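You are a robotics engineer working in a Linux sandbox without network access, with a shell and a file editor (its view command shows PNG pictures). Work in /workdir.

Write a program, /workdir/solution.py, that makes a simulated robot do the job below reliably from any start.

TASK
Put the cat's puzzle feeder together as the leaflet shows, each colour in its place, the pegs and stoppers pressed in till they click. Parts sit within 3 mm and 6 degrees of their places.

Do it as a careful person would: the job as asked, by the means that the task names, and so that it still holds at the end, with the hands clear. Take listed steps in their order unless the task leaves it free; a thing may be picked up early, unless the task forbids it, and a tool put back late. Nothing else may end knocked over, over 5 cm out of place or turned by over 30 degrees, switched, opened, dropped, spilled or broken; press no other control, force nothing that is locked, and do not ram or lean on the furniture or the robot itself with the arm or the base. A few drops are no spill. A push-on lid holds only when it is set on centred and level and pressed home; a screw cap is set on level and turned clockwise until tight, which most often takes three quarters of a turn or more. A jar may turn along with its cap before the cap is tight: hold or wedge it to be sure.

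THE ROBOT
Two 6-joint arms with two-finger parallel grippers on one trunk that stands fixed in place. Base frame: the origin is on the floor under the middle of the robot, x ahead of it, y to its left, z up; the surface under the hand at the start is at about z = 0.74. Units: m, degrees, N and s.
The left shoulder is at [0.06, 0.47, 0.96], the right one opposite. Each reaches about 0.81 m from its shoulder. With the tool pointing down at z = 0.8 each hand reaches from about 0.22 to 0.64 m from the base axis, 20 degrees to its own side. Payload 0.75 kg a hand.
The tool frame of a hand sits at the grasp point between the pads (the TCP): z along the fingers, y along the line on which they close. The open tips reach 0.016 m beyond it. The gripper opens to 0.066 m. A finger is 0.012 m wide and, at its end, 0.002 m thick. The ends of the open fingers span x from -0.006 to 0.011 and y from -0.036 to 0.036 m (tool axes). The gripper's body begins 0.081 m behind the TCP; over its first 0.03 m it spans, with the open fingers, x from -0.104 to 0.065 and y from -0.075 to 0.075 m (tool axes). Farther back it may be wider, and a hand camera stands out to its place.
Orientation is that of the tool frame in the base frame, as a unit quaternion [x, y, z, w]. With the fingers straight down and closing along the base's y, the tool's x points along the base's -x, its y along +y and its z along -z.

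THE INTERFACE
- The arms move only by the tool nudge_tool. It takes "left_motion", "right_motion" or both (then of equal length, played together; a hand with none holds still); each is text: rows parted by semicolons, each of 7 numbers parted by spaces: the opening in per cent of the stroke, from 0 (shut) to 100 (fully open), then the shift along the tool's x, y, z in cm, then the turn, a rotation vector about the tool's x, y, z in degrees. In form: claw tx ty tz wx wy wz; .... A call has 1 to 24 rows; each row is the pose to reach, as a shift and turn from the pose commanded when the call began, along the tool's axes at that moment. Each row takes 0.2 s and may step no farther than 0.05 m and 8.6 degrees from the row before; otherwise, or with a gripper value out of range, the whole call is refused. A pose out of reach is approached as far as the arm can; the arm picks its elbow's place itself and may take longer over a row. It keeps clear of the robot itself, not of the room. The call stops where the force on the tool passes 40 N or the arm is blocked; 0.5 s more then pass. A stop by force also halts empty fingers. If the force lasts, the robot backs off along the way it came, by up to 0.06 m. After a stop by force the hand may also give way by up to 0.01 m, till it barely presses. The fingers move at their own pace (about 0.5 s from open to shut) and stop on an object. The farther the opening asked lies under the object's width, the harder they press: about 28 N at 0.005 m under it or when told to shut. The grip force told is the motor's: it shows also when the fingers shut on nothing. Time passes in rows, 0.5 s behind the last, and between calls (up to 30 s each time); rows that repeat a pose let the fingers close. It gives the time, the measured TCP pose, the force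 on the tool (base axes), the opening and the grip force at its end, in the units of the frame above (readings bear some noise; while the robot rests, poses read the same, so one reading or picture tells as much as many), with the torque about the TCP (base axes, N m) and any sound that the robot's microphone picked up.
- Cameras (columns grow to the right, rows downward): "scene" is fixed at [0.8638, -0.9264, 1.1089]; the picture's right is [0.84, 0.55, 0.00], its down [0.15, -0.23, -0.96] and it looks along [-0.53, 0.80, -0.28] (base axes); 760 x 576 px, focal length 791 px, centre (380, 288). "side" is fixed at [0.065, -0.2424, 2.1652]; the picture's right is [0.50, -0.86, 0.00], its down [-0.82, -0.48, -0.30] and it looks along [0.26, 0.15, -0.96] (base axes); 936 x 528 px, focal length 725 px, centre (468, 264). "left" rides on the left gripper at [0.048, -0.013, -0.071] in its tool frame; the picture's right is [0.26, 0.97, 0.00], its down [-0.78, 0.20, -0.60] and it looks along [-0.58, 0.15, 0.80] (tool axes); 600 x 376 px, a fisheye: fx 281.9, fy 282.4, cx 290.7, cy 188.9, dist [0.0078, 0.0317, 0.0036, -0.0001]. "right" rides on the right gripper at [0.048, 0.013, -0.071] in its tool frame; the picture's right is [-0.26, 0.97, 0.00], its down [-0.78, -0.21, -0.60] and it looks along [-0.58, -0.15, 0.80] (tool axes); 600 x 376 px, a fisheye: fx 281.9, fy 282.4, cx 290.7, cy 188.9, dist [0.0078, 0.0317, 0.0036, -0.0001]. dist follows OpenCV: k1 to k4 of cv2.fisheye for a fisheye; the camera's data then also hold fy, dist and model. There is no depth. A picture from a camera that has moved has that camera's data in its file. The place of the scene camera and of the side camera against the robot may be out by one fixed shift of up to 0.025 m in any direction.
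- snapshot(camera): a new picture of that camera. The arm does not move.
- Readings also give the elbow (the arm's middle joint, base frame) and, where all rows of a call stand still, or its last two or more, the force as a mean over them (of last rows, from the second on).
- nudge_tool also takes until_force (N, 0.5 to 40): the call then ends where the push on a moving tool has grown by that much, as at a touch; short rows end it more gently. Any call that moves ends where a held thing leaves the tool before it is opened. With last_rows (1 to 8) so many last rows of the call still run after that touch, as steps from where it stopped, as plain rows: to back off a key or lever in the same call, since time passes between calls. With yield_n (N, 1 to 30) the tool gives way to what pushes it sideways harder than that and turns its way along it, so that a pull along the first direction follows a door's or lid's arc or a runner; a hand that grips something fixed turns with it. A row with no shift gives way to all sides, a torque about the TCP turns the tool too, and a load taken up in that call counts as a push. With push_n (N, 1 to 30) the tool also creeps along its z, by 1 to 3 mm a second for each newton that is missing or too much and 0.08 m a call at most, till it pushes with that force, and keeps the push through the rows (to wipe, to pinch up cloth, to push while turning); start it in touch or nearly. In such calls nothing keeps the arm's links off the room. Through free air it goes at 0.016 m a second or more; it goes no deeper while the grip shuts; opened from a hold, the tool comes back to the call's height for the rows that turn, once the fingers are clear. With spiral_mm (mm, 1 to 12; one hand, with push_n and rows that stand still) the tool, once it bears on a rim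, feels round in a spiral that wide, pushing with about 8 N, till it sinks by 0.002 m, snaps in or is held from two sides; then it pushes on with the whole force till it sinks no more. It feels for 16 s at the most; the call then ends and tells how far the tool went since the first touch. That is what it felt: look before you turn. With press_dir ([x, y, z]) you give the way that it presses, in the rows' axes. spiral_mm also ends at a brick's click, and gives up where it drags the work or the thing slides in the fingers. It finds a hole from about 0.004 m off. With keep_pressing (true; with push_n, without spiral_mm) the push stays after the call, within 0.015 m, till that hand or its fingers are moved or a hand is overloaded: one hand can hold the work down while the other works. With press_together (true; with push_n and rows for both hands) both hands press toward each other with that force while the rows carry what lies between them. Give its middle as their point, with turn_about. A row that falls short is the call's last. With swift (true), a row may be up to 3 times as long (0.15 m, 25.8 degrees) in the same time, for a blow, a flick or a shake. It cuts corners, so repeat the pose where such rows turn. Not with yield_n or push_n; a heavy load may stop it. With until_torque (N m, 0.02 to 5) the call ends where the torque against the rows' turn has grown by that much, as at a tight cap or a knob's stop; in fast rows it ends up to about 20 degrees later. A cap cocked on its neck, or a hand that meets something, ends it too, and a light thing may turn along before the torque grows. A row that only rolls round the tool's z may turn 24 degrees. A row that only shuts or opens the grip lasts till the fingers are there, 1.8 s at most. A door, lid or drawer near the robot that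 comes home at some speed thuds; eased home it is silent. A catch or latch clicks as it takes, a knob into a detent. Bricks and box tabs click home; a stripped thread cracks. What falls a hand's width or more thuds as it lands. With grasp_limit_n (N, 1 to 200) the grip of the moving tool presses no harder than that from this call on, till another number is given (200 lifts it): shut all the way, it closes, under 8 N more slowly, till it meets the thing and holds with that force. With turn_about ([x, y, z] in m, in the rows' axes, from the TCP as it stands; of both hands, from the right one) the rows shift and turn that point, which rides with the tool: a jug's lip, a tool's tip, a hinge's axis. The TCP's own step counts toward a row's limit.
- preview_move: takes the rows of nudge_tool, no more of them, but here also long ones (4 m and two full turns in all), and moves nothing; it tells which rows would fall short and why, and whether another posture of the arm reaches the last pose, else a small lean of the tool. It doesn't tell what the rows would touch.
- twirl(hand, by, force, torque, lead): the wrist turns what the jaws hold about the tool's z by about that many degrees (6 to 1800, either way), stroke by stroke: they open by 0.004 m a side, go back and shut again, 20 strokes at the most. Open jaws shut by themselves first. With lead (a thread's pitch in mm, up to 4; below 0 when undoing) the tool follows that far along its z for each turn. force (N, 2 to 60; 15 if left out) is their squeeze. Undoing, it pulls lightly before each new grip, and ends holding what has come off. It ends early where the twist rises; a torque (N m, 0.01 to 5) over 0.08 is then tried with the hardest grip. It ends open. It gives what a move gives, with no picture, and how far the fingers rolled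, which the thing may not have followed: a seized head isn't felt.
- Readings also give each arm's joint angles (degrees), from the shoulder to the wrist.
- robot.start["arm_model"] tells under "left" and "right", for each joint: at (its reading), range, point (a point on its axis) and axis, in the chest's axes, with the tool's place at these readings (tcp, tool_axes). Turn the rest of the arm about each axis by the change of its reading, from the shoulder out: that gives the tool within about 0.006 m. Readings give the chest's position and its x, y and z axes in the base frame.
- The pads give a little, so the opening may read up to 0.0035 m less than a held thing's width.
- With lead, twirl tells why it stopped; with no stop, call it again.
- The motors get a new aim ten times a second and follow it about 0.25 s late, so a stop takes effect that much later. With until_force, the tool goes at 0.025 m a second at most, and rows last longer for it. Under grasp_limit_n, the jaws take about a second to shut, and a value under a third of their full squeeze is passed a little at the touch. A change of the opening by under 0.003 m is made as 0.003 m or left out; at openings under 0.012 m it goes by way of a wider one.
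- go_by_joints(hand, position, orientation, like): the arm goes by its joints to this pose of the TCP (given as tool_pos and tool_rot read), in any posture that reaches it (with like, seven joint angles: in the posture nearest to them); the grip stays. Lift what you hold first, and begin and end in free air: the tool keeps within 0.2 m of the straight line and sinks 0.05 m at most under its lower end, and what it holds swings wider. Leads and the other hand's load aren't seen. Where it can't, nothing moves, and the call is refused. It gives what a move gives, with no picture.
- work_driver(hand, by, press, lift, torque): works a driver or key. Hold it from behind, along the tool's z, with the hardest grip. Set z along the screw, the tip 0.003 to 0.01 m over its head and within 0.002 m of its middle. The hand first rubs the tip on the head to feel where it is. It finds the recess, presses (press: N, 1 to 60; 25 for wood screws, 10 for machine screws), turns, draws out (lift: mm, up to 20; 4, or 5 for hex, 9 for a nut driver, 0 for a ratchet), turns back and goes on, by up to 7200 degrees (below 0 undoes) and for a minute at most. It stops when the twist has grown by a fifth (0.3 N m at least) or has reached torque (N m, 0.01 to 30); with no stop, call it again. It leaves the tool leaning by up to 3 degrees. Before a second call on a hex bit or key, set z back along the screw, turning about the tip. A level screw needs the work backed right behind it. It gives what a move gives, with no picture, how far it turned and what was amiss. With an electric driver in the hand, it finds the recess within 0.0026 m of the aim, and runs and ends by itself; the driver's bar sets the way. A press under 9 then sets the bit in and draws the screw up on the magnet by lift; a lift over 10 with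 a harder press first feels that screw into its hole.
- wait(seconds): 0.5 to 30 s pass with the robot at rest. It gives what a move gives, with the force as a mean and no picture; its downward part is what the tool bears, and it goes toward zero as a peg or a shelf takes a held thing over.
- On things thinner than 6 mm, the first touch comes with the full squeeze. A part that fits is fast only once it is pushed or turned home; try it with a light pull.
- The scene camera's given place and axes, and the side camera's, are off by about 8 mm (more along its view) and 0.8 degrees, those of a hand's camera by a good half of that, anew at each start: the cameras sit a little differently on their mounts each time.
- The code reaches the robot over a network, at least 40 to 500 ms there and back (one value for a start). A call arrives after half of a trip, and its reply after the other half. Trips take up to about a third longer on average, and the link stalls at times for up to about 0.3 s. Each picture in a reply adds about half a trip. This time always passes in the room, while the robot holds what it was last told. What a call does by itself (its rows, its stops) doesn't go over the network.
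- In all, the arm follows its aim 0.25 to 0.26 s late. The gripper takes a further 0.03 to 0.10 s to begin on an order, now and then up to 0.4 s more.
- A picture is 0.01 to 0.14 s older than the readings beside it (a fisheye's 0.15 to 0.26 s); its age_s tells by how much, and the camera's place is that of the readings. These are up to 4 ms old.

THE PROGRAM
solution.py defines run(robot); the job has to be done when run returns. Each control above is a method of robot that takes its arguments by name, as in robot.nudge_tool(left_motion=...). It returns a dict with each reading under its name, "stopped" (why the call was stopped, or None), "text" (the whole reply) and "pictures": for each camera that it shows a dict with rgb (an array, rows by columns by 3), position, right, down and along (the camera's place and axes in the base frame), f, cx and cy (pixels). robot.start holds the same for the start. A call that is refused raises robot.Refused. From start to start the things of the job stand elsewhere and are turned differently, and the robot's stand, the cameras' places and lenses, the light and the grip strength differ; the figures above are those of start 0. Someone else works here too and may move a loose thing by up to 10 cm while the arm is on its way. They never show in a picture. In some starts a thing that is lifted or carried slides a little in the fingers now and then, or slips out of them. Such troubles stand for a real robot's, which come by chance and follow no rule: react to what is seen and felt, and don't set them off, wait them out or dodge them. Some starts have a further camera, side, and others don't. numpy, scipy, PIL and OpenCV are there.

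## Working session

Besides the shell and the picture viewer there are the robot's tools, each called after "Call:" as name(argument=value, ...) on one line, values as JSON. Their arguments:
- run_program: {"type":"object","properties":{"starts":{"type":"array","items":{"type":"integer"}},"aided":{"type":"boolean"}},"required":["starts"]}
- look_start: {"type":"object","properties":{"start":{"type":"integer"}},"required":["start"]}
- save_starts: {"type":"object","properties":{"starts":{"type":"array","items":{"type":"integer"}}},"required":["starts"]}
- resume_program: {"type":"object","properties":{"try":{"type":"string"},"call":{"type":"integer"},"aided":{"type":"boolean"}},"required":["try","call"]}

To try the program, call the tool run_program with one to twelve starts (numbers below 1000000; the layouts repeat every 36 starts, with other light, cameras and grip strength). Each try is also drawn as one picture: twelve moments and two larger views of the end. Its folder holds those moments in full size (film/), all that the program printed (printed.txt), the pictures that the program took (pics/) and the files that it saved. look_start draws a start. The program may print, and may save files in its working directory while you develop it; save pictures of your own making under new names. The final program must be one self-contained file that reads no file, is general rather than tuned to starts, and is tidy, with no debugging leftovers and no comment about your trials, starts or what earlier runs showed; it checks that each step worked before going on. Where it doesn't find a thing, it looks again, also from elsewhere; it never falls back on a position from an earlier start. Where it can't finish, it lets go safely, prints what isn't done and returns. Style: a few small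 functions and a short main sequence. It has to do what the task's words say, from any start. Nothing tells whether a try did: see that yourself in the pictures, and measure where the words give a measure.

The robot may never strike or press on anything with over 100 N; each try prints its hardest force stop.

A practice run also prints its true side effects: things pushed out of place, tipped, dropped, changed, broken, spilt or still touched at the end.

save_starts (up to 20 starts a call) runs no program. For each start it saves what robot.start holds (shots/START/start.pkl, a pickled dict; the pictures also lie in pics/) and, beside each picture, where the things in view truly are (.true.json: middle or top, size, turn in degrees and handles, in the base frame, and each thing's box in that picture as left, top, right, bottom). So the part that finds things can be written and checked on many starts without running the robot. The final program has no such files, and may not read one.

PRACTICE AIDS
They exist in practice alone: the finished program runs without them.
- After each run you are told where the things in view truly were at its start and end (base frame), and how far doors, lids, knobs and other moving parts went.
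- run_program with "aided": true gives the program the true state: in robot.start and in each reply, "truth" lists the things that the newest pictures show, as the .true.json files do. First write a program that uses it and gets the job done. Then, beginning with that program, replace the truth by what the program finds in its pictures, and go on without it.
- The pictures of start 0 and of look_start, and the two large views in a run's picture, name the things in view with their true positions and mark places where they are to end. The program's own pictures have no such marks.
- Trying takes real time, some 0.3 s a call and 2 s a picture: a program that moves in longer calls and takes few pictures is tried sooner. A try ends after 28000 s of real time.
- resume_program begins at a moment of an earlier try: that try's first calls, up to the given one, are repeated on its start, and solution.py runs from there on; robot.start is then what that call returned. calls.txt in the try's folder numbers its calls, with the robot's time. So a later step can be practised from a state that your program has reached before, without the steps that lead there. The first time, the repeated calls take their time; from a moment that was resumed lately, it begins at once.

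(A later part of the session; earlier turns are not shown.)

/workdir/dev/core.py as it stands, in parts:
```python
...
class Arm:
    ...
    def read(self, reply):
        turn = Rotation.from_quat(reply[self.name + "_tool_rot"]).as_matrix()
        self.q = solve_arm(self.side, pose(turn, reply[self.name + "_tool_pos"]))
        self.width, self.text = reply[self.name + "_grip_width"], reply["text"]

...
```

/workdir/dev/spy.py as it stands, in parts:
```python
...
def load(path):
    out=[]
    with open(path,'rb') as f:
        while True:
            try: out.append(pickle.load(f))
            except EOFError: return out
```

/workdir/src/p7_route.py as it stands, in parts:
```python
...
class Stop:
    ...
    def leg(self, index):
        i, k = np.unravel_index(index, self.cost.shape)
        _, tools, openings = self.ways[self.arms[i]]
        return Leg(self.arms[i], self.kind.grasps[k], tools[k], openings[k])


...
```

```bash
cd /workdir; cat src/p5_plan.py src/p7_route.py
```

```text
# ---------------------------------------------------------------- parts and grasps

@dataclass(eq=False)
class Kind:
    """A kind of part. Its goals lie in the base's frame, its racks in the mat's; it rests with one of ups upward."""
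    name: str
    shape: Shape
    paint: tuple
    turns: np.ndarray
    ups: list
    grasps: list
    goals: list
    entry: float
    racks: list = field(default_factory=list)
    clicks: bool = False


@dataclass(eq=False)
class Part:
    kind: Kind
    pose: np.ndarray
    goal: object = None
    score: float = 0.0
    failures: int = 0


@dataclass(eq=False)
class Grasp:
    pose: np.ndarray
    width: float
    cost: float = 0.0


def pinches(width, depth, leans, *points, turn=np.eye(4)):
    """Grasps that close along the turned y axis, with the tips depth past a point (y, z, cost)."""
    return [Grasp(shift((0, y, z)) @ turn @ aim((0, 0, 0), 0, lean) @ shift(depth * Z - TIP), width, cost)
            for y, z, cost in points for lean in leans]


def places(spots, z):
    return [shift((*spot, z)) for spot in spots]


ROUND, HALF = spin(2, np.arange(0, 360, 15) * DEG), spin(2, np.array([0, np.pi]))
UP, DOWN, X_UP, Y_UP, ACROSS = np.eye(4), spin(0, np.pi), spin(1, -np.pi / 2), spin(0, np.pi / 2), spin(2, np.pi / 2)
STEEP, SIDEWAYS, BELOW = np.arange(-60, 61, 10), np.array([-120, -105, -90, -75, 75, 90, 105, 120]), np.array([-150, 150, 180])
SLANT = np.r_[STEEP, -55, -45, 45, 55, SIDEWAYS]
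KIT = [
    Kind("post", POST, (50, 0.06, 0.27, 0, 85), HALF, [X_UP, Y_UP],
         pinches(0.022, 0.003, SLANT, (0, 0.052, 0), (0, 0.07, 0.4)) + pinches(0.022, 0.003, SIDEWAYS, (0, 0.025, 0.4))
         + pinches(0.014, 0.004, SLANT, (0, 0.05, 0.1), turn=ACROSS),
         places(POST_HOLES, 0.008), 0.014, places([(-0.365, 0.025), (-0.305, 0.025)], 0)),
    Kind("drum", DRUM, (-63, 0.06, 1, 0, 300), np.vstack([ROUND, DOWN @ ROUND]), [X_UP],
         pinches(0.038, 0.008, np.arange(40, 141, 10), (0, 0, 0), (0, 0.022, 0.6), (0, -0.022, 0.6)),
         [shift((-0.075, 0.06, 0.0715)) @ X_UP], 0.0235),
    Kind("stopper", STOPPER, (25, -0.035, 0.11, 0, 90), HALF, [X_UP, Y_UP, DOWN],
         pinches(0.0214, 0.001, np.r_[SLANT, BELOW], (0, 0.007, 0))
         + pinches(0.0136, 0.001, np.r_[SLANT, BELOW], (0, 0.007, 0), turn=ACROSS)
         + pinches(0.0128, 0.001, np.r_[SIDEWAYS, BELOW], (0, -0.008, 0.5), turn=ACROSS),
         places(POST_HOLES, 0.093), 0.014, clicks=True),
    Kind("tall peg", TALL, (152, 0.08, 1, 0, 300), ROUND, [X_UP],
         pinches(0.018, 0.004, SLANT, (0, 0.034, 0)) + pinches(0.018, 0.004, SIDEWAYS, (0, 0.012, 0.2)),
         places(TALL_HOLES, DECK), 0.013, places(PEG_RACK, 0.014), True),
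    Kind("short peg", SHORT, (52, 0.27, 1, 85, 300), ROUND, [X_UP],
         pinches(0.018, 0.004, SLANT, (0, 0.018, 0)) + pinches(0.018, 0.004, SIDEWAYS, (0, 0.005, 0.3))
         + pinches(0.0096, 0.003, SIDEWAYS, (0, -0.008, 0.8)),
         places(SHORT_HOLES, DECK), 0.013, places(PEG_RACK, 0.014), True),
    Kind("fence", FENCE, (213, 0.1, 1, 0, 300), HALF, [X_UP],
         pinches(0.006, 0.004, SLANT, (0, 0.025, 0), (0.02, 0.024, 0.6), (-0.02, 0.024, 0.6), turn=ACROSS)
         + pinches(0.04, 0.0015, (-20, 0, 20), (0, 0.02, 1), turn=X_UP @ ACROSS),
         places(FENCE_SLOTS, 0.01), 0.012, places([(u, -0.085) for u in (0.244, 0.29, 0.336)], 0)),
    Kind("well", WELL, (50, -0.025, 0.08, 70, 300), ROUND, [UP, spin(0, 0.6), X_UP, DOWN],
         pinches(0.044, 0.002, SLANT, (0, 0.022, 0)) + pinches(0.044, 0.002, np.r_[SIDEWAYS, BELOW], (0, 0.008, 0.3)),
         places(RECESSES, 0.01), 0.012),
    *[Kind(name + " cover", COVER, (hue, dull, 1, 0, 300), ROUND, [UP, spin(0, 0.6), spin(0, 2.3)],
           pinches(0.0154, 0.002, STEEP, (0, 0.02, 0)) + pinches(0.048, 0.003, np.r_[SIDEWAYS, BELOW], (0, 0.009, 0.8)),
           places([spot], 0.033), 0.007)
      for name, hue, dull, spot in zip(("red", "yellow", "blue"), (31, 80, 252), (0.16, 0.17, 0.1), RECESSES)]]


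def rests(kind):
    """The ways in which a kind may lie, flat or leaning, without those that look alike."""
    leans = twist(np.c_[np.zeros((5, 3)), [0, 0.4, -0.4, 0, 0], [0, 0, 0, 0.4, -0.4], np.zeros(5)])
    poses = (ROUND[:, None, None] @ leans[:, None] @ np.array(kind.ups)).reshape(-1, 4, 4)
    sides = (poses[:, None] @ kind.turns)[..., :3, 0]
    looks = np.c_[poses[:, :3, 2], np.einsum("nki,nkj->nij", sides, sides).reshape(-1, 9) / len(kind.turns)]
    return poses[np.unique((looks * 9.7).round(), axis=0, return_index=True)[1]]


def hand(opening):
    """Groups of spheres (x, y, z, radius) that cover the hand, with more room the farther they lie from the tips."""
    tip = np.array([(x, y, 0.0155, 0) for y in (0, 0.0023) for x in (-0.0013, 0.0036, 0.0084)])
    root = np.array([(x, y, -0.05, 0.002) for x, y in ((-0.025, 0.0085), (0, 0.0085), (0.0215, 0.0085),
                                                       (-0.025, 0.0185), (0, 0.027), (0.0215, 0.031))])
    slices = [np.vstack(some) for some in np.split(np.array([tip + t * (root - tip) for t in np.linspace(0, 1, 12) ** 1.4]), 4)]
    finger = [group + [0, opening / 2, 0, 0] for group in (*slices, grid([-0.015, 0.018], [0.018], [-0.056, -0.074], [0.015]))]
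    return finger + [group * [1, -1, 1, 1] for group in finger] + [
        grid([-0.012, 0.012], np.linspace(-0.06, 0.06, 7), [-0.097], [0.02]),
        grid([-0.089, -0.066, -0.04], [-0.012, 0.012], [-0.1, -0.122], [0.021]),
        grid([0.048], [-0.014, 0.014], [-0.083, -0.1], [0.022]), grid([0], [0], [-0.145, -0.2], [0.045])]


def hand_hulls(tool, opening):
    return np.array([np.c_[Shape.SIDES, -(group[:, :3] @ Shape.SIDES.T + group[:, 3:]).max(0)] for group in hand(opening)]) @ inv(tool)


def gaps(tools, spheres, hulls):
    """The gap between the spheres, carried by each tool pose, and each convex body: (poses, bodies)."""
    points, radius = carry(tools, spheres[:, :3]).astype(np.float32), spheres[:, 3].astype(np.float32)
    out = np.ones((len(tools), len(hulls)))
    for i in np.flatnonzero((outside(hulls, tools[:, :3, 3] - 0.08 * tools[:, :3, 2]) < 0.2).any(1)):
        out[:, i] = (outside(hulls[i].astype(np.float32), points.reshape(-1, 3)).reshape(len(tools), -1) - radius).min(1)
    return out


def crowding(gap, scale=0.003):
    return np.where(gap.min(-1) > -scale, np.exp(-np.maximum(gap, -scale) / scale).sum(-1), np.inf)


def strain(q):
    """What joint angles cost: nothing in the middle of their ranges, too much beyond them."""
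    room = np.minimum(q - LIMITS[0], LIMITS[1] - q)
    return np.where(room.min(-1) > 0, np.exp(-np.maximum(room, 0) / np.radians([5, 5, 15, 20, 10, 8])).sum(-1), np.inf)


BACK, LIFT, SLACKS = 0.05, 0.04, (0.016, 0.008)


def stances(arm, kind, T, grasps, hulls):
    """For each grasp of a part at T, the best of its like ways: the cost, the tool's pose and the opening."""
    tools = T @ kind.turns @ np.array([grasp.pose for grasp in grasps])[:, None]
    cost = ((np.arccos(np.clip(-tools[..., 2, 2], -1, 1)) / (70 * DEG)) ** 2 + 4 * tools[..., 2, 1] ** 2
            + np.where((tools[..., 2, 2] < -0.1) & (abs(tools[..., 2, 1]) < 0.65), 0, np.inf))
    ok = np.isfinite(cost)
    q = arm.joints(np.array([tools[ok], tools[ok] @ shift(-BACK * Z), shift(LIFT * Z) @ tools[ok]]))
    cost[ok] += strain(q).max(0) + np.where(abs(q - q[0]).max((0, 2)) < 40 * DEG, 0, np.inf)
    widths = np.array([grasp.width for grasp in grasps])
    crowd, opening = np.full(cost.shape, np.inf), np.zeros(cost.shape)
    for width, (extra, slack) in product(set(widths), enumerate(SLACKS)):
        ok = np.isfinite(cost) & (widths == width)[:, None] & (crowd > 0.5 * extra)
        if ok.any():
            spheres = np.vstack(hand(min(width + slack, STROKE)))
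            value = 2 * crowding(gaps(tools[ok], spheres, hulls)) + 0.5 * extra
            opening[ok], crowd[ok] = np.where(value < crowd[ok], width + slack, opening[ok]), np.minimum(value, crowd[ok])
    best = np.arange(len(grasps)), np.argmin(cost + crowd, 1)
    return (cost + crowd)[best] + [grasp.cost for grasp in grasps], tools[best], np.minimum(opening[best], STROKE)


# ---------------------------------------------------------------- planning

@dataclass
class Leg:
    """One hand's share of a move: where it takes the part and, for a hand-over, where it then holds it out."""
    arm: Arm
    grasp: Grasp
    tool: np.ndarray
    opening: float
    offer: np.ndarray = None


class Stop:
    """A pose of a part, with what it costs each arm to hold it there by each grasp."""

    def __init__(self, arms, kind, T, hulls, only=None):
        self.arms, self.kind, self.pose, self.rest = arms, kind, T, 0.0
        self.ways = {arm: stances(arm, kind, T, kind.grasps, hulls) for arm in arms if only in (None, arm)}
        self.cost = np.array([self.ways[arm][0] if arm in self.ways else np.full(len(kind.grasps), np.inf) for arm in arms])

    def leg(self, index):
        i, k = np.unravel_index(index, self.cost.shape)
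        _, tools, openings = self.ways[self.arms[i]]
        return Leg(self.arms[i], self.kind.grasps[k], tools[k], openings[k])


def spare_places(cell, part):
    """Poses in which the part may be put down for a while: free racks, and clear spots near and between the arms."""
    kind, things = part.kind, cell.things(part)
    poses = [T for T in kind.racks if (outside(things, carry(T, kind.shape.samples)) > 0).all()]
    spots = grid(np.arange(-0.52, 0.53, 0.01), np.arange(-0.14, 0.18, 0.01), [0.006])
    rim = outside(MAT.hulls[:1, :12], spots)[0]
    room = np.minimum(outside(np.vstack([cell.fixtures()[2:], things]), spots).min(0), abs(rim) + 0.01) - kind.shape.radius
    spots[:, 2] = np.where(rim < 0, 0, TABLE)
    for y in (-0.4, 0, 0.4):
        liking = np.minimum(room, 0.05) * 5 - norm(spots - carry(cell.rig.robot, np.array([[0.45, y, MAT_HEIGHT]]))) - 9 * (room < 0.006)
        for up in kind.ups[:2 if kind.turns is HALF else 1]:
            down = shift(-carry(up, kind.shape.corners)[:, 2].min() * Z - carry(up, kind.shape.middle[None])[0] * [1, 1, 0]) @ up
            poses += list(shift(spots[liking.argmax()]) @ ROUND[::24 if up is UP else 3] @ down)
    return poses


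def hand_overs(cell, here, onward, hulls):
    """Ways to pass the part to the other hand: their cost, their legs, and the second hand's choice."""
    for index in np.argsort(here.cost, axis=None)[:40:5]:
        first = here.leg(index)
        other = cell.other(first.arm)
        for lean, roll in product((45, 70), range(-135, 180, 45)):
            offer = cell.rig.robot @ aim((0.42, 0, MAT_HEIGHT + 0.16), -75 * first.arm.side, lean, roll)
            cost = here.cost.flat[index] + strain(first.arm.joints(offer)) + 3
            if np.isfinite(cost):
                both = np.vstack([hulls, hand_hulls(offer, first.grasp.width)])
                air = Stop(cell.arms, here.kind, offer @ inv(first.grasp.pose), both, other)
                choice = np.argmin(air.cost + onward)
                yield cost + (air.cost + onward).min(), [replace(first, offer=offer), air.leg(choice)], choice


def plan(cell, parts, goal):
    """Chooses a part and its next move toward the goal: the part, the legs and the pose at which they end."""
    kind, options = parts[0].kind, []
    for part in parts:
        hulls = cell.obstacles(part)
        here, end = Stop(cell.arms, kind, part.pose, hulls), Stop(cell.arms, kind, goal, hulls)
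        options.append((min((here.cost + end.cost).min(), 6) + here.cost.min() + part.failures, len(options), part, here, end, hulls))
    _, _, part, here, end, hulls = min(options)
    stops = [end]
    if (here.cost + end.cost).min() > 4:
        stops += [Stop(cell.arms, kind, T, hulls) for T in spare_places(cell, part)]
        for stop in stops[1:]:
            stop.rest = np.inf
        for stop in stops[1:] * 2:
            stop.rest = 2 + min((stop.cost + after.cost).min() + after.rest for after in stops)
    onward = np.array([stop.cost + stop.rest for stop in stops])
    choice = np.argmin(here.cost + onward.min(0))
    ways = [((here.cost + onward.min(0)).min(), [here.leg(choice)], choice)]
    if ways[0][0] > 7:
        ways += hand_overs(cell, here, onward.min(0), hulls)
    cost, legs, choice = min(ways, key=lambda way: way[0])
    if not np.isfinite(cost):
        part.failures += 1
        raise Trouble(f"no way to move the {kind.name}")
    cell.note = (cost, here.cost.min(), end.cost.min(), (here.cost + end.cost).min())
    return part, legs, stops[onward.reshape(len(stops), -1)[:, choice].argmin()].pose
```

```bash
cd /workdir; cat src/p6_cell.py; cat dev/mk.sh
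```

```text
# ---------------------------------------------------------------- the work cell

LIKELY, SURE = 0.5, 0.68


class Cell:
    """The two arms and all that is known about the table."""
    GROUND = Shape(block(0, 0, 3, 3, -0.2, TABLE))
    BENCH = Shape(block(-0.08, 0, 0.5, 1.6, 0.7, 0.835))

    def __init__(self, robot):
        self.robot, self.rig, self.parts, self.views, self.leaflet = robot, Rig(), [], [], None
        self.arms = [Arm(robot, self.rig, side) for side in (-1, 1)]
        self.oriented = False

    def fixtures(self):
        hulls = [self.GROUND.hulls, MAT.hulls, BASE.bounds(self.rig.base)] if self.oriented else [self.GROUND.hulls]
        return np.vstack(hulls + ([] if self.leaflet is None else [LEAFLET.bounds(self.leaflet)]))

    def things(self, *but):
        return np.vstack([BASE.hulls[:0]] + [part.kind.shape.bounds(part.pose) for part in self.parts if part not in but])

    def obstacles(self, *but):
        return np.vstack([self.fixtures(), self.BENCH.bounds(self.rig.robot), self.things(*but)])

    def snap(self, arm):
        return self.robot.snapshot(camera=arm.name)["pictures"][arm.name]

    def look(self, arm):
        view = View(self.snap(arm), arm)
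        view.lost = self.rig.register(view, self.things())
        return view

    def route(self, arm, start, end):
        """Joint readings from start to end, arched up and drawn in as far as the scene calls for."""
        spheres, hulls = np.vstack(hand(arm.opening)), self.obstacles(arm.held)
        if arm.held:
            spheres = np.vstack([spheres, np.c_[carry(arm.grip, arm.held.kind.shape.samples), np.zeros(40)]])
        t, best = np.linspace(0, 1, 25)[:, None], (-np.inf, None)
        need = np.minimum(0.035, gaps(arm.tool(np.array([start, end])), spheres, hulls).min(1))
        need = np.minimum(0.03, np.minimum(need[0] + 0.1 * t, need[1] + 0.1 * (1 - t)))[:, 0] - 0.004
        for rise, tuck in ((0, 0), (4, 0), (8, 0), (14, 0), (14, 12), (22, 10), (30, 25), (45, 35)):
            arch = np.minimum(1, 6 * np.minimum(t, 1 - t)) * np.radians([0, -rise - tuck / 2, tuck, 0, 0, 0])
            path = start + np.clip(1.2 * t - 0.1 if rise else t, 0, 1) * (end - start) + arch
            room = (gaps(arm.tool(path), spheres, hulls).min(1) - need).min()
            best = max(best, (room, path[[2, 4, 12, 20, 22, 24]] if rise else path[[12, 24]]), key=lambda one: one[0])
            if room > 0:
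                break
        return list(best[1])

    def park(self, arm):
        self.travel(arm, solve_arm(arm.side, aim((0.3, 0.48 * arm.side, 1.03), 0)))

    def travel(self, arm, end, opening=None):
        arm.follow(self.route(arm, arm.q, end) + [end], opening)

    def other(self, arm):
        return self.arms[self.arms[0] is arm]

    def use(self, arm):
        """Gets the other arm out of the way."""
        other = self.other(arm)
        if links(other.side, other.q)[1][1, 3] * other.side < 0.44:
            self.park(other)

    def viewpoint(self, arm, target, distance, heading=90):
        """The joint readings and their cost for a clear view of the target, looking toward about that heading."""
        headings, leans = grid(np.arange(0, 360, 15), np.arange(-15, 50, 10)).T
        tools = spin(2, headings * DEG) @ spin(1, np.pi - leans * DEG)
        tools = shift(target) @ tools @ shift(-arm.mount[:3, 3] - distance * unit(np.array([-0.26, 0.04 * arm.side, 1])))
        q = arm.joints(tools)
        cost = strain(q) + ((leans + 10) / 45) ** 2 + (1 - np.cos((headings - heading) * DEG)) + 0.1 * norm(q - arm.q)
        cost += crowding(gaps(tools, np.vstack(hand(STROKE)), self.obstacles()) - 0.025, 0.02)
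        return cost.min(), q[cost.argmin()]

    def look_at(self, target, distance, heading=90):
        cost, q, arm = min(((*self.viewpoint(arm, target, distance, heading), arm) for arm in self.arms), key=lambda one: one[0])
        if np.isfinite(cost):
            self.use(arm)
            self.travel(arm, q, STROKE)
            return self.look(arm)

    def orient(self):
        """Finds each camera's mount, the base and the mat, and with them each arm's first calibration."""
        for arm in self.arms:
            arm.anchor()
        for arm in self.arms:
            self.use(arm)
            pictures = [self.robot.start["pictures"][arm.name]]
            for x, y, heading in ((0.33, 0.1, -20), (0.28, 0.05, -10), (0.42, 0.12, -15), (0.36, 0.2, -50), (0.3, 0.14, 0)):
                self.travel(arm, solve_arm(arm.side, aim((x, y * arm.side, 1.01), heading * arm.side, -6)), STROKE)
                pictures.append(self.snap(arm))
                arm.mount = find_mount(pictures, arm)[0]
                if self.place_view(View(pictures[-1], arm)):
                    break
            else:
                raise Trouble("the base was not found")

    def place_view(self, view):
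        spots = grid(np.arange(0.26, 0.64, 0.012), np.arange(-0.24, 0.2, 0.012), np.arange(0, 360, 6) * DEG)
        T, found = sweep(BASE, self.rig.robot @ flat_pose(*spots.T, MAT_HEIGHT), [view],
                         np.array([0.01, 0.01, 0.015, 0.08, 0.08, 0.05]), (7, 5, 3.5, 2.5, 1.5))
        if found.share < 0.7 or found.hits.sum() < 170:
            return False
        base = self.rig.base if self.oriented else flat_pose(*planar(T))
        view.pose = base @ inv(T) @ view.pose
        if not self.oriented:
            spots = grid(*(base[:2, 3:] + np.arange(-0.14, 0.141, 0.008)), np.arange(-12, 13, 2) * DEG)
            T, found = sweep(MAT, flat_pose(*spots.T), [view], np.array([5, 5, 1, 3, 3, 15]) * 1e-3, (5, 3.5, 2.5, 1.5))
            if found.share < 0.6 or found.hits.sum() < 120:
                return False
            back = inv(flat_pose(*planar(T)))
            view.pose, self.rig.robot, self.oriented = back @ view.pose, back @ self.rig.robot, True
            self.rig.state[Rig.BOARD] = planar(back @ base)
        self.rig.adopt(view)
        view.lost = self.rig.register(view, self.things())
        self.views.append(view)
        return True

    def find_leaflet(self):
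        spots = grid(np.arange(-0.35, 0.35, 0.015), np.arange(0.13, 0.36, 0.01), np.arange(-30, 31, 3) * DEG)
        T, found = sweep(LEAFLET, flat_pose(*spots.T) @ LEAN, self.views, np.array([10, 4, 6, 5, 20, 20]) * 1e-3, (5, 3.5, 2.5, 1.5))
        self.leaflet = T
        return found


    def balance(self, arm):
        """Sets the camera's white balance by the mat."""
        spots, tones = grid(np.arange(-0.41, 0.41, 0.01), np.arange(-0.165, 0.135, 0.01), [0]), []
        for view in (view for view in self.views if view.arm is arm):
            points = carry(inv(view.pose), spots)
            seen = view.sees(points, self.fixtures()[2:] @ view.pose)
            tones.append(view.sample(view.rgb, view.project(points)[None])[0][seen])
        arm.gains = np.array([92, 104, 109]) / np.median(np.vstack(tones), 0)

    def hiding(self, *but):
        """What may hide a part, as a function of the view."""
        hulls = np.vstack([self.fixtures()[1:], self.things(*but)])
        return lambda view: hulls @ view.pose

    def unexplained(self, view):
        """The part of the picture that shows neither the fingers, the leaflet nor a known part."""
        mask, camera = view.clear.copy(), inv(view.pose)
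        for shape, T in [(LEAFLET, self.leaflet)] + [(part.kind.shape, part.pose) for part in self.parts]:
            points = carry(camera @ T, shape.points)
            if points[:, 2].max() > 0:
                view.blot(mask, points[cv2.convexHull(view.project(points).astype(np.float32), returnPoints=False)[:, 0]]
                          if shape is not LEAFLET else points)
        return mask

    def best_views(self, views, point, most=4):
        local = [carry(inv(view.pose), point[None]) for view in views]
        hide = self.fixtures()[-1:]
        ranked = [(norm(p)[0] ** 2 / p[0, 2], i) for i, p in enumerate(local) if views[i].sees(p, hide @ views[i].pose)[0]]
        return [views[i] for _, i in sorted(ranked)[:most]]

    def terrain(self):
        """The height of the fixtures' tops, as a function of points."""
        spots, hulls = grid(np.arange(-0.7, 0.7, 0.002), np.arange(-0.3, 0.4, 0.002), [0]), self.fixtures()[:-1]
        heights = np.max([np.where(outside(hull[None, :12], spots)[0] < 0, -hull[12, 3], TABLE) for hull in hulls], 0).reshape(700, 350)
        return lambda p: heights[np.clip((p[..., 0] * 500 + 350.5).astype(int), 0, 699), np.clip((p[..., 1] * 500 + 150.5).astype(int), 0, 349)]

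    def guesses(self, kind, spot, views, masks, ground):
        """The few resting poses near a spot that best cover the kind's paint and meet edges."""
        shape, square = kind.shape, grid(np.arange(-2, 3), np.arange(-2, 3), [0])
        poses = shift(spot + 0.17 * shape.radius * square) @ rests(kind)[:, None] @ shift(-shape.middle)
        rim = carry(poses, shape.samples)
        poses[..., 2, 3] += (ground(rim) - rim[..., 2]).max(-1)
        inner = carry(poses, shape.middle + 0.9 * (shape.samples - shape.middle))
        fill, ranked = painted(kind.paint, inner.reshape(len(poses), -1, 3), views, masks).reshape(inner.shape[:3]).mean(-1), []
        for i in np.argsort(-fill.max(1))[:90]:
            near, edges, count = shift(0.0015 * square) @ poses[i, fill[i].argmax()], 0, 10
            for view, camera in ((view, inv(view.pose)) for view in views[:3]):
                outline = view.outline(shape, camera @ near[12], 0.015)
                edges, count = edges + view.match(outline, camera @ near, 1.5), count + outline[2].sum()
            ranked.append((edges.max() / count * np.sqrt(fill[i].max()), near[edges.argmax()]))
        return [T for _, T in sorted(ranked, key=lambda one: -one[0])[:4]]

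    def weigh(self, kind, T, views, masks, sigma=(2, 2, 2, 100, 100, 100), blurs=(2.5, 1.5)):
        """Fits a part's outline near T and rates it by its edges and its paint."""
        T, found = fit_pose(kind.shape, T, views, np.array(sigma) * 1e-3, shift(carry(T, kind.shape.middle[None])[0]),
                            self.hiding(), blurs=blurs, gap=0.008)
        points = carry(T, kind.shape.middle + 0.85 * (kind.shape.samples - kind.shape.middle))
        fill = np.average(painted(kind.paint, points[None], views, masks)[0], weights=1e-3 + (outside(self.fixtures(), points) > 0).all(0))
        part = Part(kind, T, score=found.share * fill ** 0.25)
        part.info = (found.share, fill, found.counts.sum())
        return part

    def search(self, kind, views):
        """Adds the missing parts of a kind that the views show."""
        missing, ground = len(kind.goals) - sum(part.kind is kind for part in self.parts), self.terrain()
        masks = {view: self.unexplained(view) for view in views}
        spots = grid(np.linspace(-0.62, 0.62, 310), np.arange(-0.2, 0.38, 0.004), [0]).reshape(310, -1, 3)
        spots[..., 2] = ground(spots) + np.ptp(kind.shape.corners, axis=0).min() / 2
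        heat, blur = painted(kind.paint, spots, views, masks.values()), kind.shape.radius / 0.016
        heat[(outside(MAT.hulls[1:, :12], spots.reshape(-1, 3)) < 0.004).any(0).reshape(heat.shape)] *= 0.4
        heat = cv2.GaussianBlur(heat, (0, 0), blur) - 1.3 * cv2.GaussianBlur(heat, (0, 0), 3 * blur)
        peaks = (heat == cv2.dilate(heat, np.ones((5, 5)))) & (heat > 0.04)
        peaks = list(spots[peaks][np.argsort(-heat[peaks])][:2 * missing + 4])
        found = []
        for i, spot in enumerate([carry(T, kind.shape.middle[None])[0] for T in kind.racks] + peaks):
            near = self.best_views(views, spot)
            blots = [masks[view] for view in near]
            if near and i < len(kind.racks):
                found.append(self.weigh(kind, kind.racks[i], near, blots, (1, 1, 1, 10, 10, 10), ()))
            elif near and sum(part.score > SURE for part in self.apart(found)) < missing:
                found += [self.weigh(kind, T, near, blots) for T in self.guesses(kind, spot, near, blots, ground)]
        self.found = self.apart(found)
        self.parts += [part for part in self.apart(found) if part.score > LIKELY][:missing]

    def apart(self, found):
        """The best of the found parts that don't run into each other or into known ones."""
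        kept = []
        for part in sorted(found, key=lambda one: -one.score):
            hulls = np.vstack([self.things()] + [other.kind.shape.bounds(other.pose) for other in kept])
            shape = part.kind.shape
            core = carry(part.pose, shape.middle + 0.7 * (shape.samples - shape.middle))
            if (outside(hulls, core) < 0).any(0).mean() < 0.1:
                kept.append(part)
        return kept

cd /workdir; cat src/p*.py > dev/core.py
```

```bash
cd /workdir/dev; for f in spy.py tools.py u5.py u6.py u9.py v3.py probe7.py det.sh; do echo "#### $f"; cat $f; done
```

```text
#### spy.py
import pickle, time
class Spy:
    def __init__(s, robot, name='log.pkl'):
        s.r=robot; s.start=robot.start; s.Refused=robot.Refused; s.f=open(name,'wb'); s.n=0; s.put(('start',{},robot.start))
    def put(s,e): pickle.dump(e,s.f); s.f.flush()
    def __getattr__(s,name):
        fn=getattr(s.r,name)
        def call(**k):
            try: r=fn(**k)
            except s.Refused as e:
                s.put((name,k,{'refused':str(e)})); raise
            s.n+=1; s.put((name,k,r)); return r
        return call
def load(path):
    out=[]
    with open(path,'rb') as f:
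        while True:
            try: out.append(pickle.load(f))
            except EOFError: return out
#### tools.py
from core import *
from spy import load
from sheet import sheet
import time, json, glob, sys
np.set_printoptions(linewidth=200,precision=2,suppress=True)
def draw(v,items,scale=1.5,gap=.012):
    im=cv2.resize(v.rgb,None,fx=scale,fy=scale,interpolation=cv2.INTER_CUBIC)
    for shape,T,*col in items:
        C=inv(v.pose)@T
        for u in v.project(carry(C,v.outline(shape,C,gap)[0])):
            cv2.circle(im,tuple(int(x) for x in ((u+.5)*scale-.5)*16),13,col[0] if col else (255,0,255),-1,cv2.LINE_AA,4)
    return im
def truth(st):
    T={}
    for f in glob.glob(f'/workdir/shots/{st%36}/pics/*.true.json'):
        for t in json.load(open(f))['things']: T[(t['name'],tuple(t['centre']))]=t
    return list(T.values())
#### u5.py
"Registers the survey logs and caches cells."
from tools import *
import pickle
class R:
    def __init__(s,run):
        s.L=load(f'../runs/{run}/log.pkl'); s.start=s.L[0][2]; s.P={h:[r for m,k,r in s.L if m=='snapshot' and k['camera']==h][::-1 if run<'007' else 1] for h in('left','right')}
    def nudge_tool(s,**k): return s.start
    def go_by_joints(s,**k): return s.start
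    def snapshot(s,camera): return s.P[camera].pop(0)
def survey(run):
    r=R(run); cell=Cell(r); cell.orient()
    for a in cell.arms:
        while r.P[a.name]: cell.views.append(cell.look(a))
    for v in cell.views: v.lost=cell.rig.register(v,cell.things())
    cell.find_leaflet(); return cell
RUNS=sorted(p.split('/')[-1] for p in glob.glob('../runs/00[67]_*'))
if __name__=='__main__':
    c=survey(sys.argv[1]); sheet([draw(v,[(BASE,c.rig.base),(MAT,np.eye(4),(0,255,255))],.8,.03) for v in c.views[2:]],'../pics/a.png',3)
#### u6.py
from u5 import *
import re
def true_parts(cell,run):
    tr=truth(int(run.split('start')[1])); b=[t for t in tr if 'base' in t['name']][0]
    W=cell.rig.base@inv(flat_pose(b['centre'][0],b['centre'][1],b['yaw']*DEG,MAT_HEIGHT))
    return [(t['name'],carry(W,np.array([t['centre']]))[0],t) for t in tr if t is not b]
if __name__=='__main__':
  for run in RUNS:
    c=survey(run); c.robot=None
    for a in c.arms: a.robot=None; a.reply=None
    for v in c.views: v.maps={}
    pickle.dump(c,open(f'/tmp/cell_{run}.pkl','wb'))
#### u9.py
from u6 import *
def cached(run):
    c=pickle.load(open(f'/tmp/cell_{run}.pkl','rb'))
    for a in c.arms: c.balance(a)
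    return c
def crops(c,parts,n=2,R=36):
    out=[]
    for p in parts:
        m=carry(p.pose,p.kind.shape.middle[None])[0]
        for v in (c.best_views(c.views,m)*2)[:n]:
            q=carry(inv(v.pose),m[None]); u=v.project(q)[0]; r=max(p.kind.shape.radius*1.35/norm(q[0])*282,14); s=150/(2*r)
            im=cv2.warpAffine(v.rgb,np.array([[s,0,75-s*u[0]],[0,s,75-s*u[1]]]),(150,150),flags=cv2.INTER_CUBIC)
            C=inv(v.pose)@p.pose
            for w in v.project(carry(C,v.outline(p.kind.shape,C,.006)[0])): cv2.circle(im,tuple(int(x) for x in ((w-u)*s+75)*16),10,(255,0,255),-1,cv2.LINE_AA,4)
            cv2.putText(im,'%s %.2f'%(p.kind.name[:5],p.score)+(' e%.2f f%.2f'%p.info[:2] if hasattr(p,'info') else ''),(2,12),0,.36,(255,255,0),1); out.append(im)
    return out
MISS=[]; LOW=.5
if __name__=='__main__':
  for run in (sys.argv[1:] or RUNS):
    c=cached(run); t=time.time(); tr=true_parts(c,run); line=''
    for kind in [KIT[i] for i in (0,5,1,7,8,9,3,4,6,2)]:
        c.search(kind,c.views); P=[p for p in c.parts if p.kind is kind]
        line+=' %s'%kind.name[:2]+','.join('%d'%(100*p.score) for p in P)+'?'*(len(kind.goals)-len(P))+''.join('(%d)'%(100*p.score) for p in c.found[len(P):len(P)+1])
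        for im in crops(c,c.found[len(P):len(kind.goals)]+[p for p in P if p.score<LOW]): cv2.putText(im,run[9:],(2,145),0,.4,(255,255,0),1); MISS.append(im)
    err=[min([norm(carry(p.pose,p.kind.shape.middle[None])[0]-m) for p in c.parts if p.kind.name.split()[-1] in n]+[1]) for n,m,_ in tr]
    print(run[4:],'%.0fs'%(time.time()-t),line,'err %.0f'%(1e3*max(err)),flush=True)
    for v in c.views: v.maps={}
    c.found=None; pickle.dump([(KIT.index(p.kind),p.pose,p.score) for p in c.parts],open(f'/tmp/parts_{run}.pkl','wb'))
  pickle.dump(MISS,open('/tmp/miss_%s.pkl'%sys.argv[1],'wb'))
#### v3.py
"Plans whole jobs offline on detected parts."
from u9 import *
def lean(T): return np.degrees(np.arccos(-T[2,2]))*(1 if T[2,0]<0 else -1)
for run in (sys.argv[1:] or RUNS):
    c=cached(run); c.parts=[Part(KIT[i],T,score=s) for i,T,s in pickle.load(open(f'/tmp/parts_{run}.pkl','rb'))]; t=time.time(); line=run[9:]
    sh=carry(c.rig.robot,np.array([[.06,.47,.96],[.06,-.47,.96]]))
    for kind in KIT:
        line+=' |'+kind.name[:2]
        for g in sorted(kind.goals,key=lambda g:-norm(sh-(c.rig.base@g)[:3,3]).min()):
            goal=c.rig.base@g; line+=' '
            for hop in range(4):
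                P=[p for p in c.parts if p.kind is kind and p.goal is None]
                if not P: line+='none'; break
                try: part,legs,T=plan(c,P,goal)
                except Trouble as e: line+='FAIL'; part=P[0]; T=goal; legs=[]
                line+='>'.join(l.arm.name[0].upper() for l in legs)+('%.0f'%c.note[0] if hop==0 else '')+('' if T is goal else 'r' if any(T is r for r in kind.racks) else 'd'); part.pose=T
                if T is goal: part.goal=g; break
    print(line,'%.0fs'%(time.time()-t),flush=True)
#### probe7.py
import sys,time; sys.path.insert(0,'/workdir/dev')
from spy import Spy
import pickle
def run(robot):
    robot=Spy(robot); cell=Cell(robot); cell.orient(); t=time.time()
    f=cell.find_leaflet(); out='leaflet %.2f %d %s'%(f.share,f.hits.sum(),np.round(cell.leaflet[:3,3],3))
    for u,v in [(-.13,-.12),(-.38,-.12),(-.38,0),(-.38,.13),(-.13,.13),(-.13,0),(.13,0),(.13,.13),(.38,.13),(.38,0),(.38,-.12),(.13,-.12)]:
        w=cell.look_at(np.array([u,v,0]),.28,90)
        if w: cell.views.append(w)
    out+=''.join(' %d/%d%s'%(v.fit.hits.sum(),v.fit.counts.sum(),'!'*len(v.lost)) for v in cell.views)
    print(out); save(cell,'survey.pkl')
    a=cell.arms[0]; E=open('exp.txt','w'); np.set_printoptions(linewidth=200,precision=2,suppress=True)
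    for k in range(4):
        T=aim((RNG.uniform(.03,.15),RNG.uniform(-.08,.05),.11),RNG.uniform(100,160),RNG.uniform(10,45)); q=a.joints(T)
        if not np.isfinite(strain(q)): continue
        cell.travel(a,q,.02)
        def rep(tag): print(tag,(a.tool()-T)[:3,3]*1e3,np.degrees(a.q-a.joints(T)),'lag',np.degrees(a.q-a.order),file=E,flush=True)
        rep('travel')
        for dz in (.04,.015,0,0,0,0,0):
            T=shift(-dz*Z)@T; a.step(a.joints(T),2 if dz else 1); rep('step %g'%dz)
        T=shift(.055*Z)@T; a.step(a.joints(T),2); rep('up')
def save(cell,name):
    pickle.dump(dict(state=cell.rig.state,spread=cell.rig.spread,robot=cell.rig.robot,leaflet=cell.leaflet,mounts=[a.mount for a in cell.arms],poses=[v.pose for v in cell.views]),open(name,'wb'))
#### det.sh
cd /workdir; sh dev/mk.sh; cd dev; export OMP_NUM_THREADS=1 OPENBLAS_NUM_THREADS=1; rm -f /tmp/miss_*; R=$(ls ../runs | grep -E '00[67]_'); python u9.py $(echo "$R" | head -9) > /tmp/o1 & python u9.py $(echo "$R" | tail -9) > /tmp/o2; wait; [ "$1" = q ] || cat /tmp/o1 /tmp/o2; cat /tmp/o1 /tmp/o2 | grep -o '?' | wc -l
python -c "
from tools import *
import pickle
sheet(sum([pickle.load(open(f,'rb')) for f in sorted(glob.glob('/tmp/miss_*'))],[]),'../pics/a.png',12)"
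```

View /workdir/start0/pics/000_side.png

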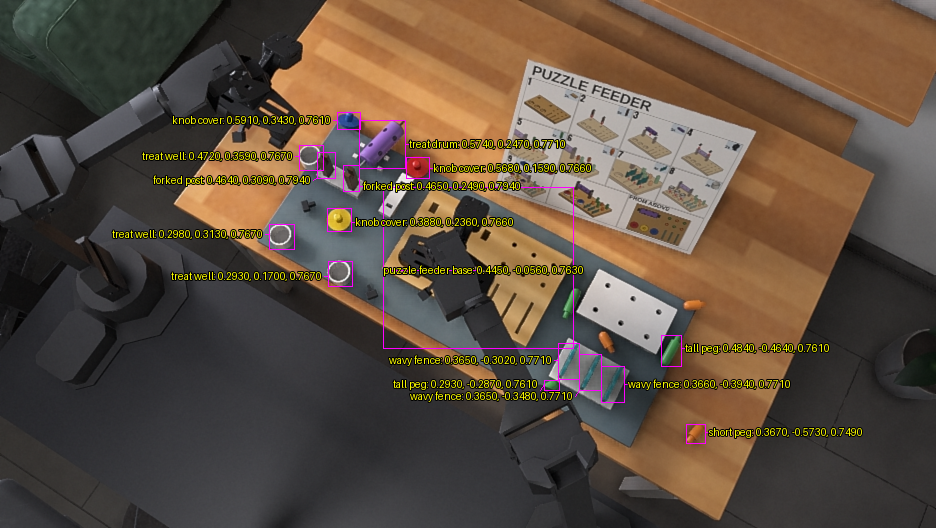

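View /workdir/start0/pics/000_scene.png

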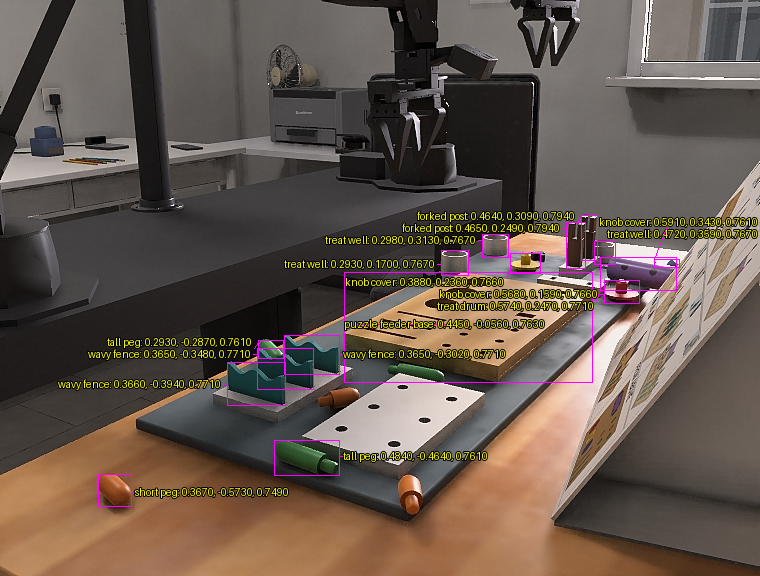

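```bash
cd /workdir; python - <<'E'
import re
p='src/p7_route.py'; s=open(p).read()
s=s.replace("""                choice = np.argmin(air.cost + onward)
                yield cost + (air.cost + onward).min(), [replace(first, offer=offer), air.leg(choice)], choice
""","""                choice, cost = np.argmin(air.cost + onward), cost + (air.cost + onward).min()
                if np.isfinite(cost):
                    yield cost, [replace(first, offer=offer), air.leg(choice)], choice
""")
open(p,'w').write(s)
E
sh dev/mk.sh; cd dev; export OMP_NUM_THREADS=1 OPENBLAS_NUM_THREADS=1; ls /tmp/cell_* /tmp/parts_* | wc -l; R=$(ls ../runs | grep -E '00[67]_'); (python v3.py $(echo "$R"|head -9) > /tmp/o1 2>&1 & python v3.py $(echo "$R"|tail -9) > /tmp/o2 2>&1; wait); cat /tmp/o1 /tmp/o2
```

```text
36
36 |po L0 L2 |dr L1 |st none none |ta R4 R5dR R8dR |sh R2 R2 R7dR |fe R0 R1 R1 |we L0 L0 L1 |re L0 |ye L0 |bl L1 3s
37 |po L0 L2 |dr L2 |st L3 FAIL3 |ta R6dR R5dR R5 |sh R4 R>L5 R4 |fe R>L11 R>L8 R>L9 |we L1 L4 L>R9 |re L3 |ye L1 |bl L1 6s
39 |po L0 L0 |dr L0 |st L>R6 FAIL6 |ta R5 R5dR FAIL2 |sh R3 R6dR R6dR |fe R0 R1 R1 |we L0 L0 L0 |re L0 |ye L0 |bl L0 4s
41 |po L1 L>R6 |dr L3 |st L6dL FAIL3 |ta R4 R5 R8 |sh R3 R7 R>L12 |fe R1 R1 R2 |we R1 L>R10 L>R9 |re L>R8 |ye R2 |bl L1 7s
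51 |po L1 L6dR |dr L1 |st L6dL FAIL2 |ta R5 R4 R8dR |sh R>L7 R>L8 R>L9 |fe FAIL9 R>L12 R>L10 |we L3dR L3dR L>R5 |re L3dR |ye L3dR |bl L3 9s
52 |po L1 L0 |dr L1 |st R2 FAIL2 |ta R3 R5dR R5dR |sh R2 R3 R12dR |fe R0 R1 R1 |we L0 L0 L1 |re L0 |ye L0 |bl L0 3s
56 |po L1 L>R6 |dr L>R7 |st L>R9 L8dR |ta R3 R7dR R>L7 |sh R3 R6 R>L6 |fe R1 R1 R1 |we R1 R2 L4dR |re R2 |ye R1 |bl L1 8s
58 |po L1 L6dR |dr L1 |st L6dL none |ta R3 L5dL R8 |sh R6dR R8 none |fe R>L10 R2 R>L9 |we R1 L3dR L3dR |re L3dR |ye R2 |bl L3 6s
60 |po L1 L0 |dr L8 |st R6dR FAIL2 |ta R5dR R6 R7rR |sh R2 R2 R2 |fe R0 R1 R1 |we L0 L1 L0 |re L0 |ye L0 |bl L0 4s
64 |po L>R8dR L>R8dR |dr R3 |st L6dR L7dR |ta R3 R4 R5dR |sh R6dR R7dR R8 |fe R0 R1 R1 |we L3 L>R5 none |re L2 |ye L1 |bl L1 6s
66 |po L2 L1 |dr L6 |st L3 L3 |ta R2 R4 R5dR |sh R6dR R>L6 R4 |fe R0 R1 R1 |we L1 L0 L0 |re L0 |ye L0 |bl L0 3s
71 |po L3 L0 |dr L1 |st L5 L5 |ta R2 R5dR R7dR |sh R2 R5 FAIL5 |fe R>L7 R>L7 R>L7 |we L1 L0 L0 |re L1 |ye L0 |bl L0 4s
100 |po L>R8dR L>R6 |dr R2 |st R5dR L7dR |ta R4 R5dR R5 |sh R6dR R6dR R8 |fe R0 R1 R1 |we L3 L1 L1 |re L2 |ye L1 |bl L1 6s
72 |po L0 L2 |dr L2 |st L2 L4 |ta R4 R5dR R8dR |sh R2 R2 R7dR |fe R0 R1 R1 |we L0 L0 L1 |re L0 |ye L0 |bl L1 3s
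73 |po L0 L2 |dr L1 |st L3 none |ta R6 R5dR R9 |sh R4 R>L7 none |fe R>L11 R>L11 R>L8 |we L1 L>R8 L>R9 |re L3 |ye L1 |bl L1 7s
75 |po L0 L0 |dr L0 |st L5dL FAIL2 |ta R5dR R5 R18dR |sh R3 R6dR R6dR |fe R0 R1 R1 |we L0 L0 L0 |re L0 |ye L0 |bl L0 4s
80 |po L2 L0 |dr L1 |st L4 L6dL |ta R3 R3 R8 |sh R6dR R>L7 R7dR |fe R0 R1 R1 |we L1 L>R6 L>R7 |re L0 |ye L0 |bl L0 5s
96 |po L1 L0 |dr FAIL0 |st R6dR FAIL2 |ta R5dR R5 R7rR |sh R2 R3 R5dR |fe R0 R1 R1 |we L0 L1 L0 |re L0 |ye L0 |bl L0 4s
```

```bash
cd /workdir; df -h /workdir /tmp | cat; ls runs/008_start72 runs/008_start72/pics | head -30; head -c 600 runs/008_start72/calls.txt; echo; cat dev/sheet.py; python - <<'E'
import sys; sys.path.insert(0,'dev')
from spy import load
L=load('runs/008_start72/log.pkl')
print(L[-1][2]['text']); print([k for k in L[-1][2]])
E
```

```text
Filesystem      Size  Used Avail Use% Mounted on
/dev/vda        252G  3.1G   79G   4% /
/dev/vda        252G  3.1G   79G   4% /
runs/008_start72:
H.pkl
calls.txt
exp.txt
film
film.png
log.pkl
pics
printed.txt
solution.py

runs/008_start72/pics:
000_left.json
000_left.png
000_right.json
000_right.png
000_scene.json
000_scene.png
000_side.json
000_side.png
003_right.json
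003_right.png
007_left.json
007_left.png
1 2.3 s nudge_tool
2 4.2 s nudge_tool
3 4.4 s snapshot
4 9.0 s nudge_tool
5 12.6 s nudge_tool
6 12.8 s snapshot
7 16.9 s nudge_tool
8 21.1 s nudge_tool
9 22.1 s go_by_joints
10 23.3 s nudge_tool
11 24.4 s nudge_tool
12 25.6 s nudge_tool
13 26.7 s nudge_tool
14 27.8 s nudge_tool
15 29.0 s nudge_tool
16 30.1 s nudge_tool
17 31.3 s nudge_tool
18 32.4 s nudge_tool
19 33.5 s nudge_tool
20 34.6 s nudge_tool
21 35.8 s nudge_tool
22 36.9 s nudge_tool
23 38.0 s nudge_tool
24 39.2 s nudge_tool
25 40.3 s nudge_tool
26 41.5 s nudge_tool
27 42.6 s nudge_tool
28 43.7 s nudge_tool
29 45.0 s nudge_tool
30 46.
import cv2,numpy as np
def sheet(ims,path,cols=3,scale=1,labels=None):
    ims=[cv2.resize(np.ascontiguousarray(i[...,::-1]),None,fx=scale,fy=scale,interpolation=cv2.INTER_CUBIC) for i in ims]
    H=max(i.shape[0] for i in ims);W=max(i.shape[1] for i in ims)
    out=np.zeros((H*((len(ims)+cols-1)//cols),W*cols,3),'u1')
    for k,i in enumerate(ims):
        if labels is not None: cv2.putText(i,str(labels[k]),(4,16),0,0.5,(0,255,255),1,cv2.LINE_AA)
        out[k//cols*H:k//cols*H+i.shape[0],k%cols*W:k%cols*W+i.shape[1]]=i
    cv2.imwrite(path,out)
time_s: 195.5
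left_tool_pos: [0.2993, 0.4824, 1.0329]
left_tool_rot: [0.002, 1.0, -0.003, 0.011]
left_contact_force: [0.5, 0.3, 1.1]
left_wrist_torque: [-0.01, 0.01, 0.01]
left_grip_width: 0.066
left_grasp_force: 0.1
left_joint angles: [-3.3, -23.2, 0.0, 118.2, 0.4, 83.8, -3.6]
left_elbow: [-0.0029, 0.466, 1.259]
right_tool_pos: [0.4528, -0.0874, 0.8333]
right_tool_rot: [-0.242, 0.902, 0.069, 0.35]
right_contact_force: [0.6, 0.9, -6.8]
right_wrist_torque: [0.08, 0.01, 0.03]
right_grip_width: 0.0
right_grasp_force: 24.0
right_joint angles: [49.9, 30.8, 0.0, 102.3, -64.8, 17.3, 78.0]
right_elbow: [0.1918, -0.313, 1.1867]
chest position: [-0.0, 0.0001, 0.9601]
chest axes: [[1.0, 0.0, 0.0], [0.0, 1.0, 0.0], [0.0, 0.0, 1.0]]
['stopped', 'text', 'time_s', 'left_tool_pos', 'left_tool_rot', 'left_contact_force', 'left_wrist_torque', 'left_grip_width', 'left_grasp_force', 'left_joint angles', 'left_elbow', 'right_tool_pos', 'right_tool_rot', 'right_contact_force', 'right_wrist_torque', 'right_grip_width', 'right_grasp_force', 'right_joint angles', 'right_elbow', 'chest position', 'chest axes', 'pictures']
```

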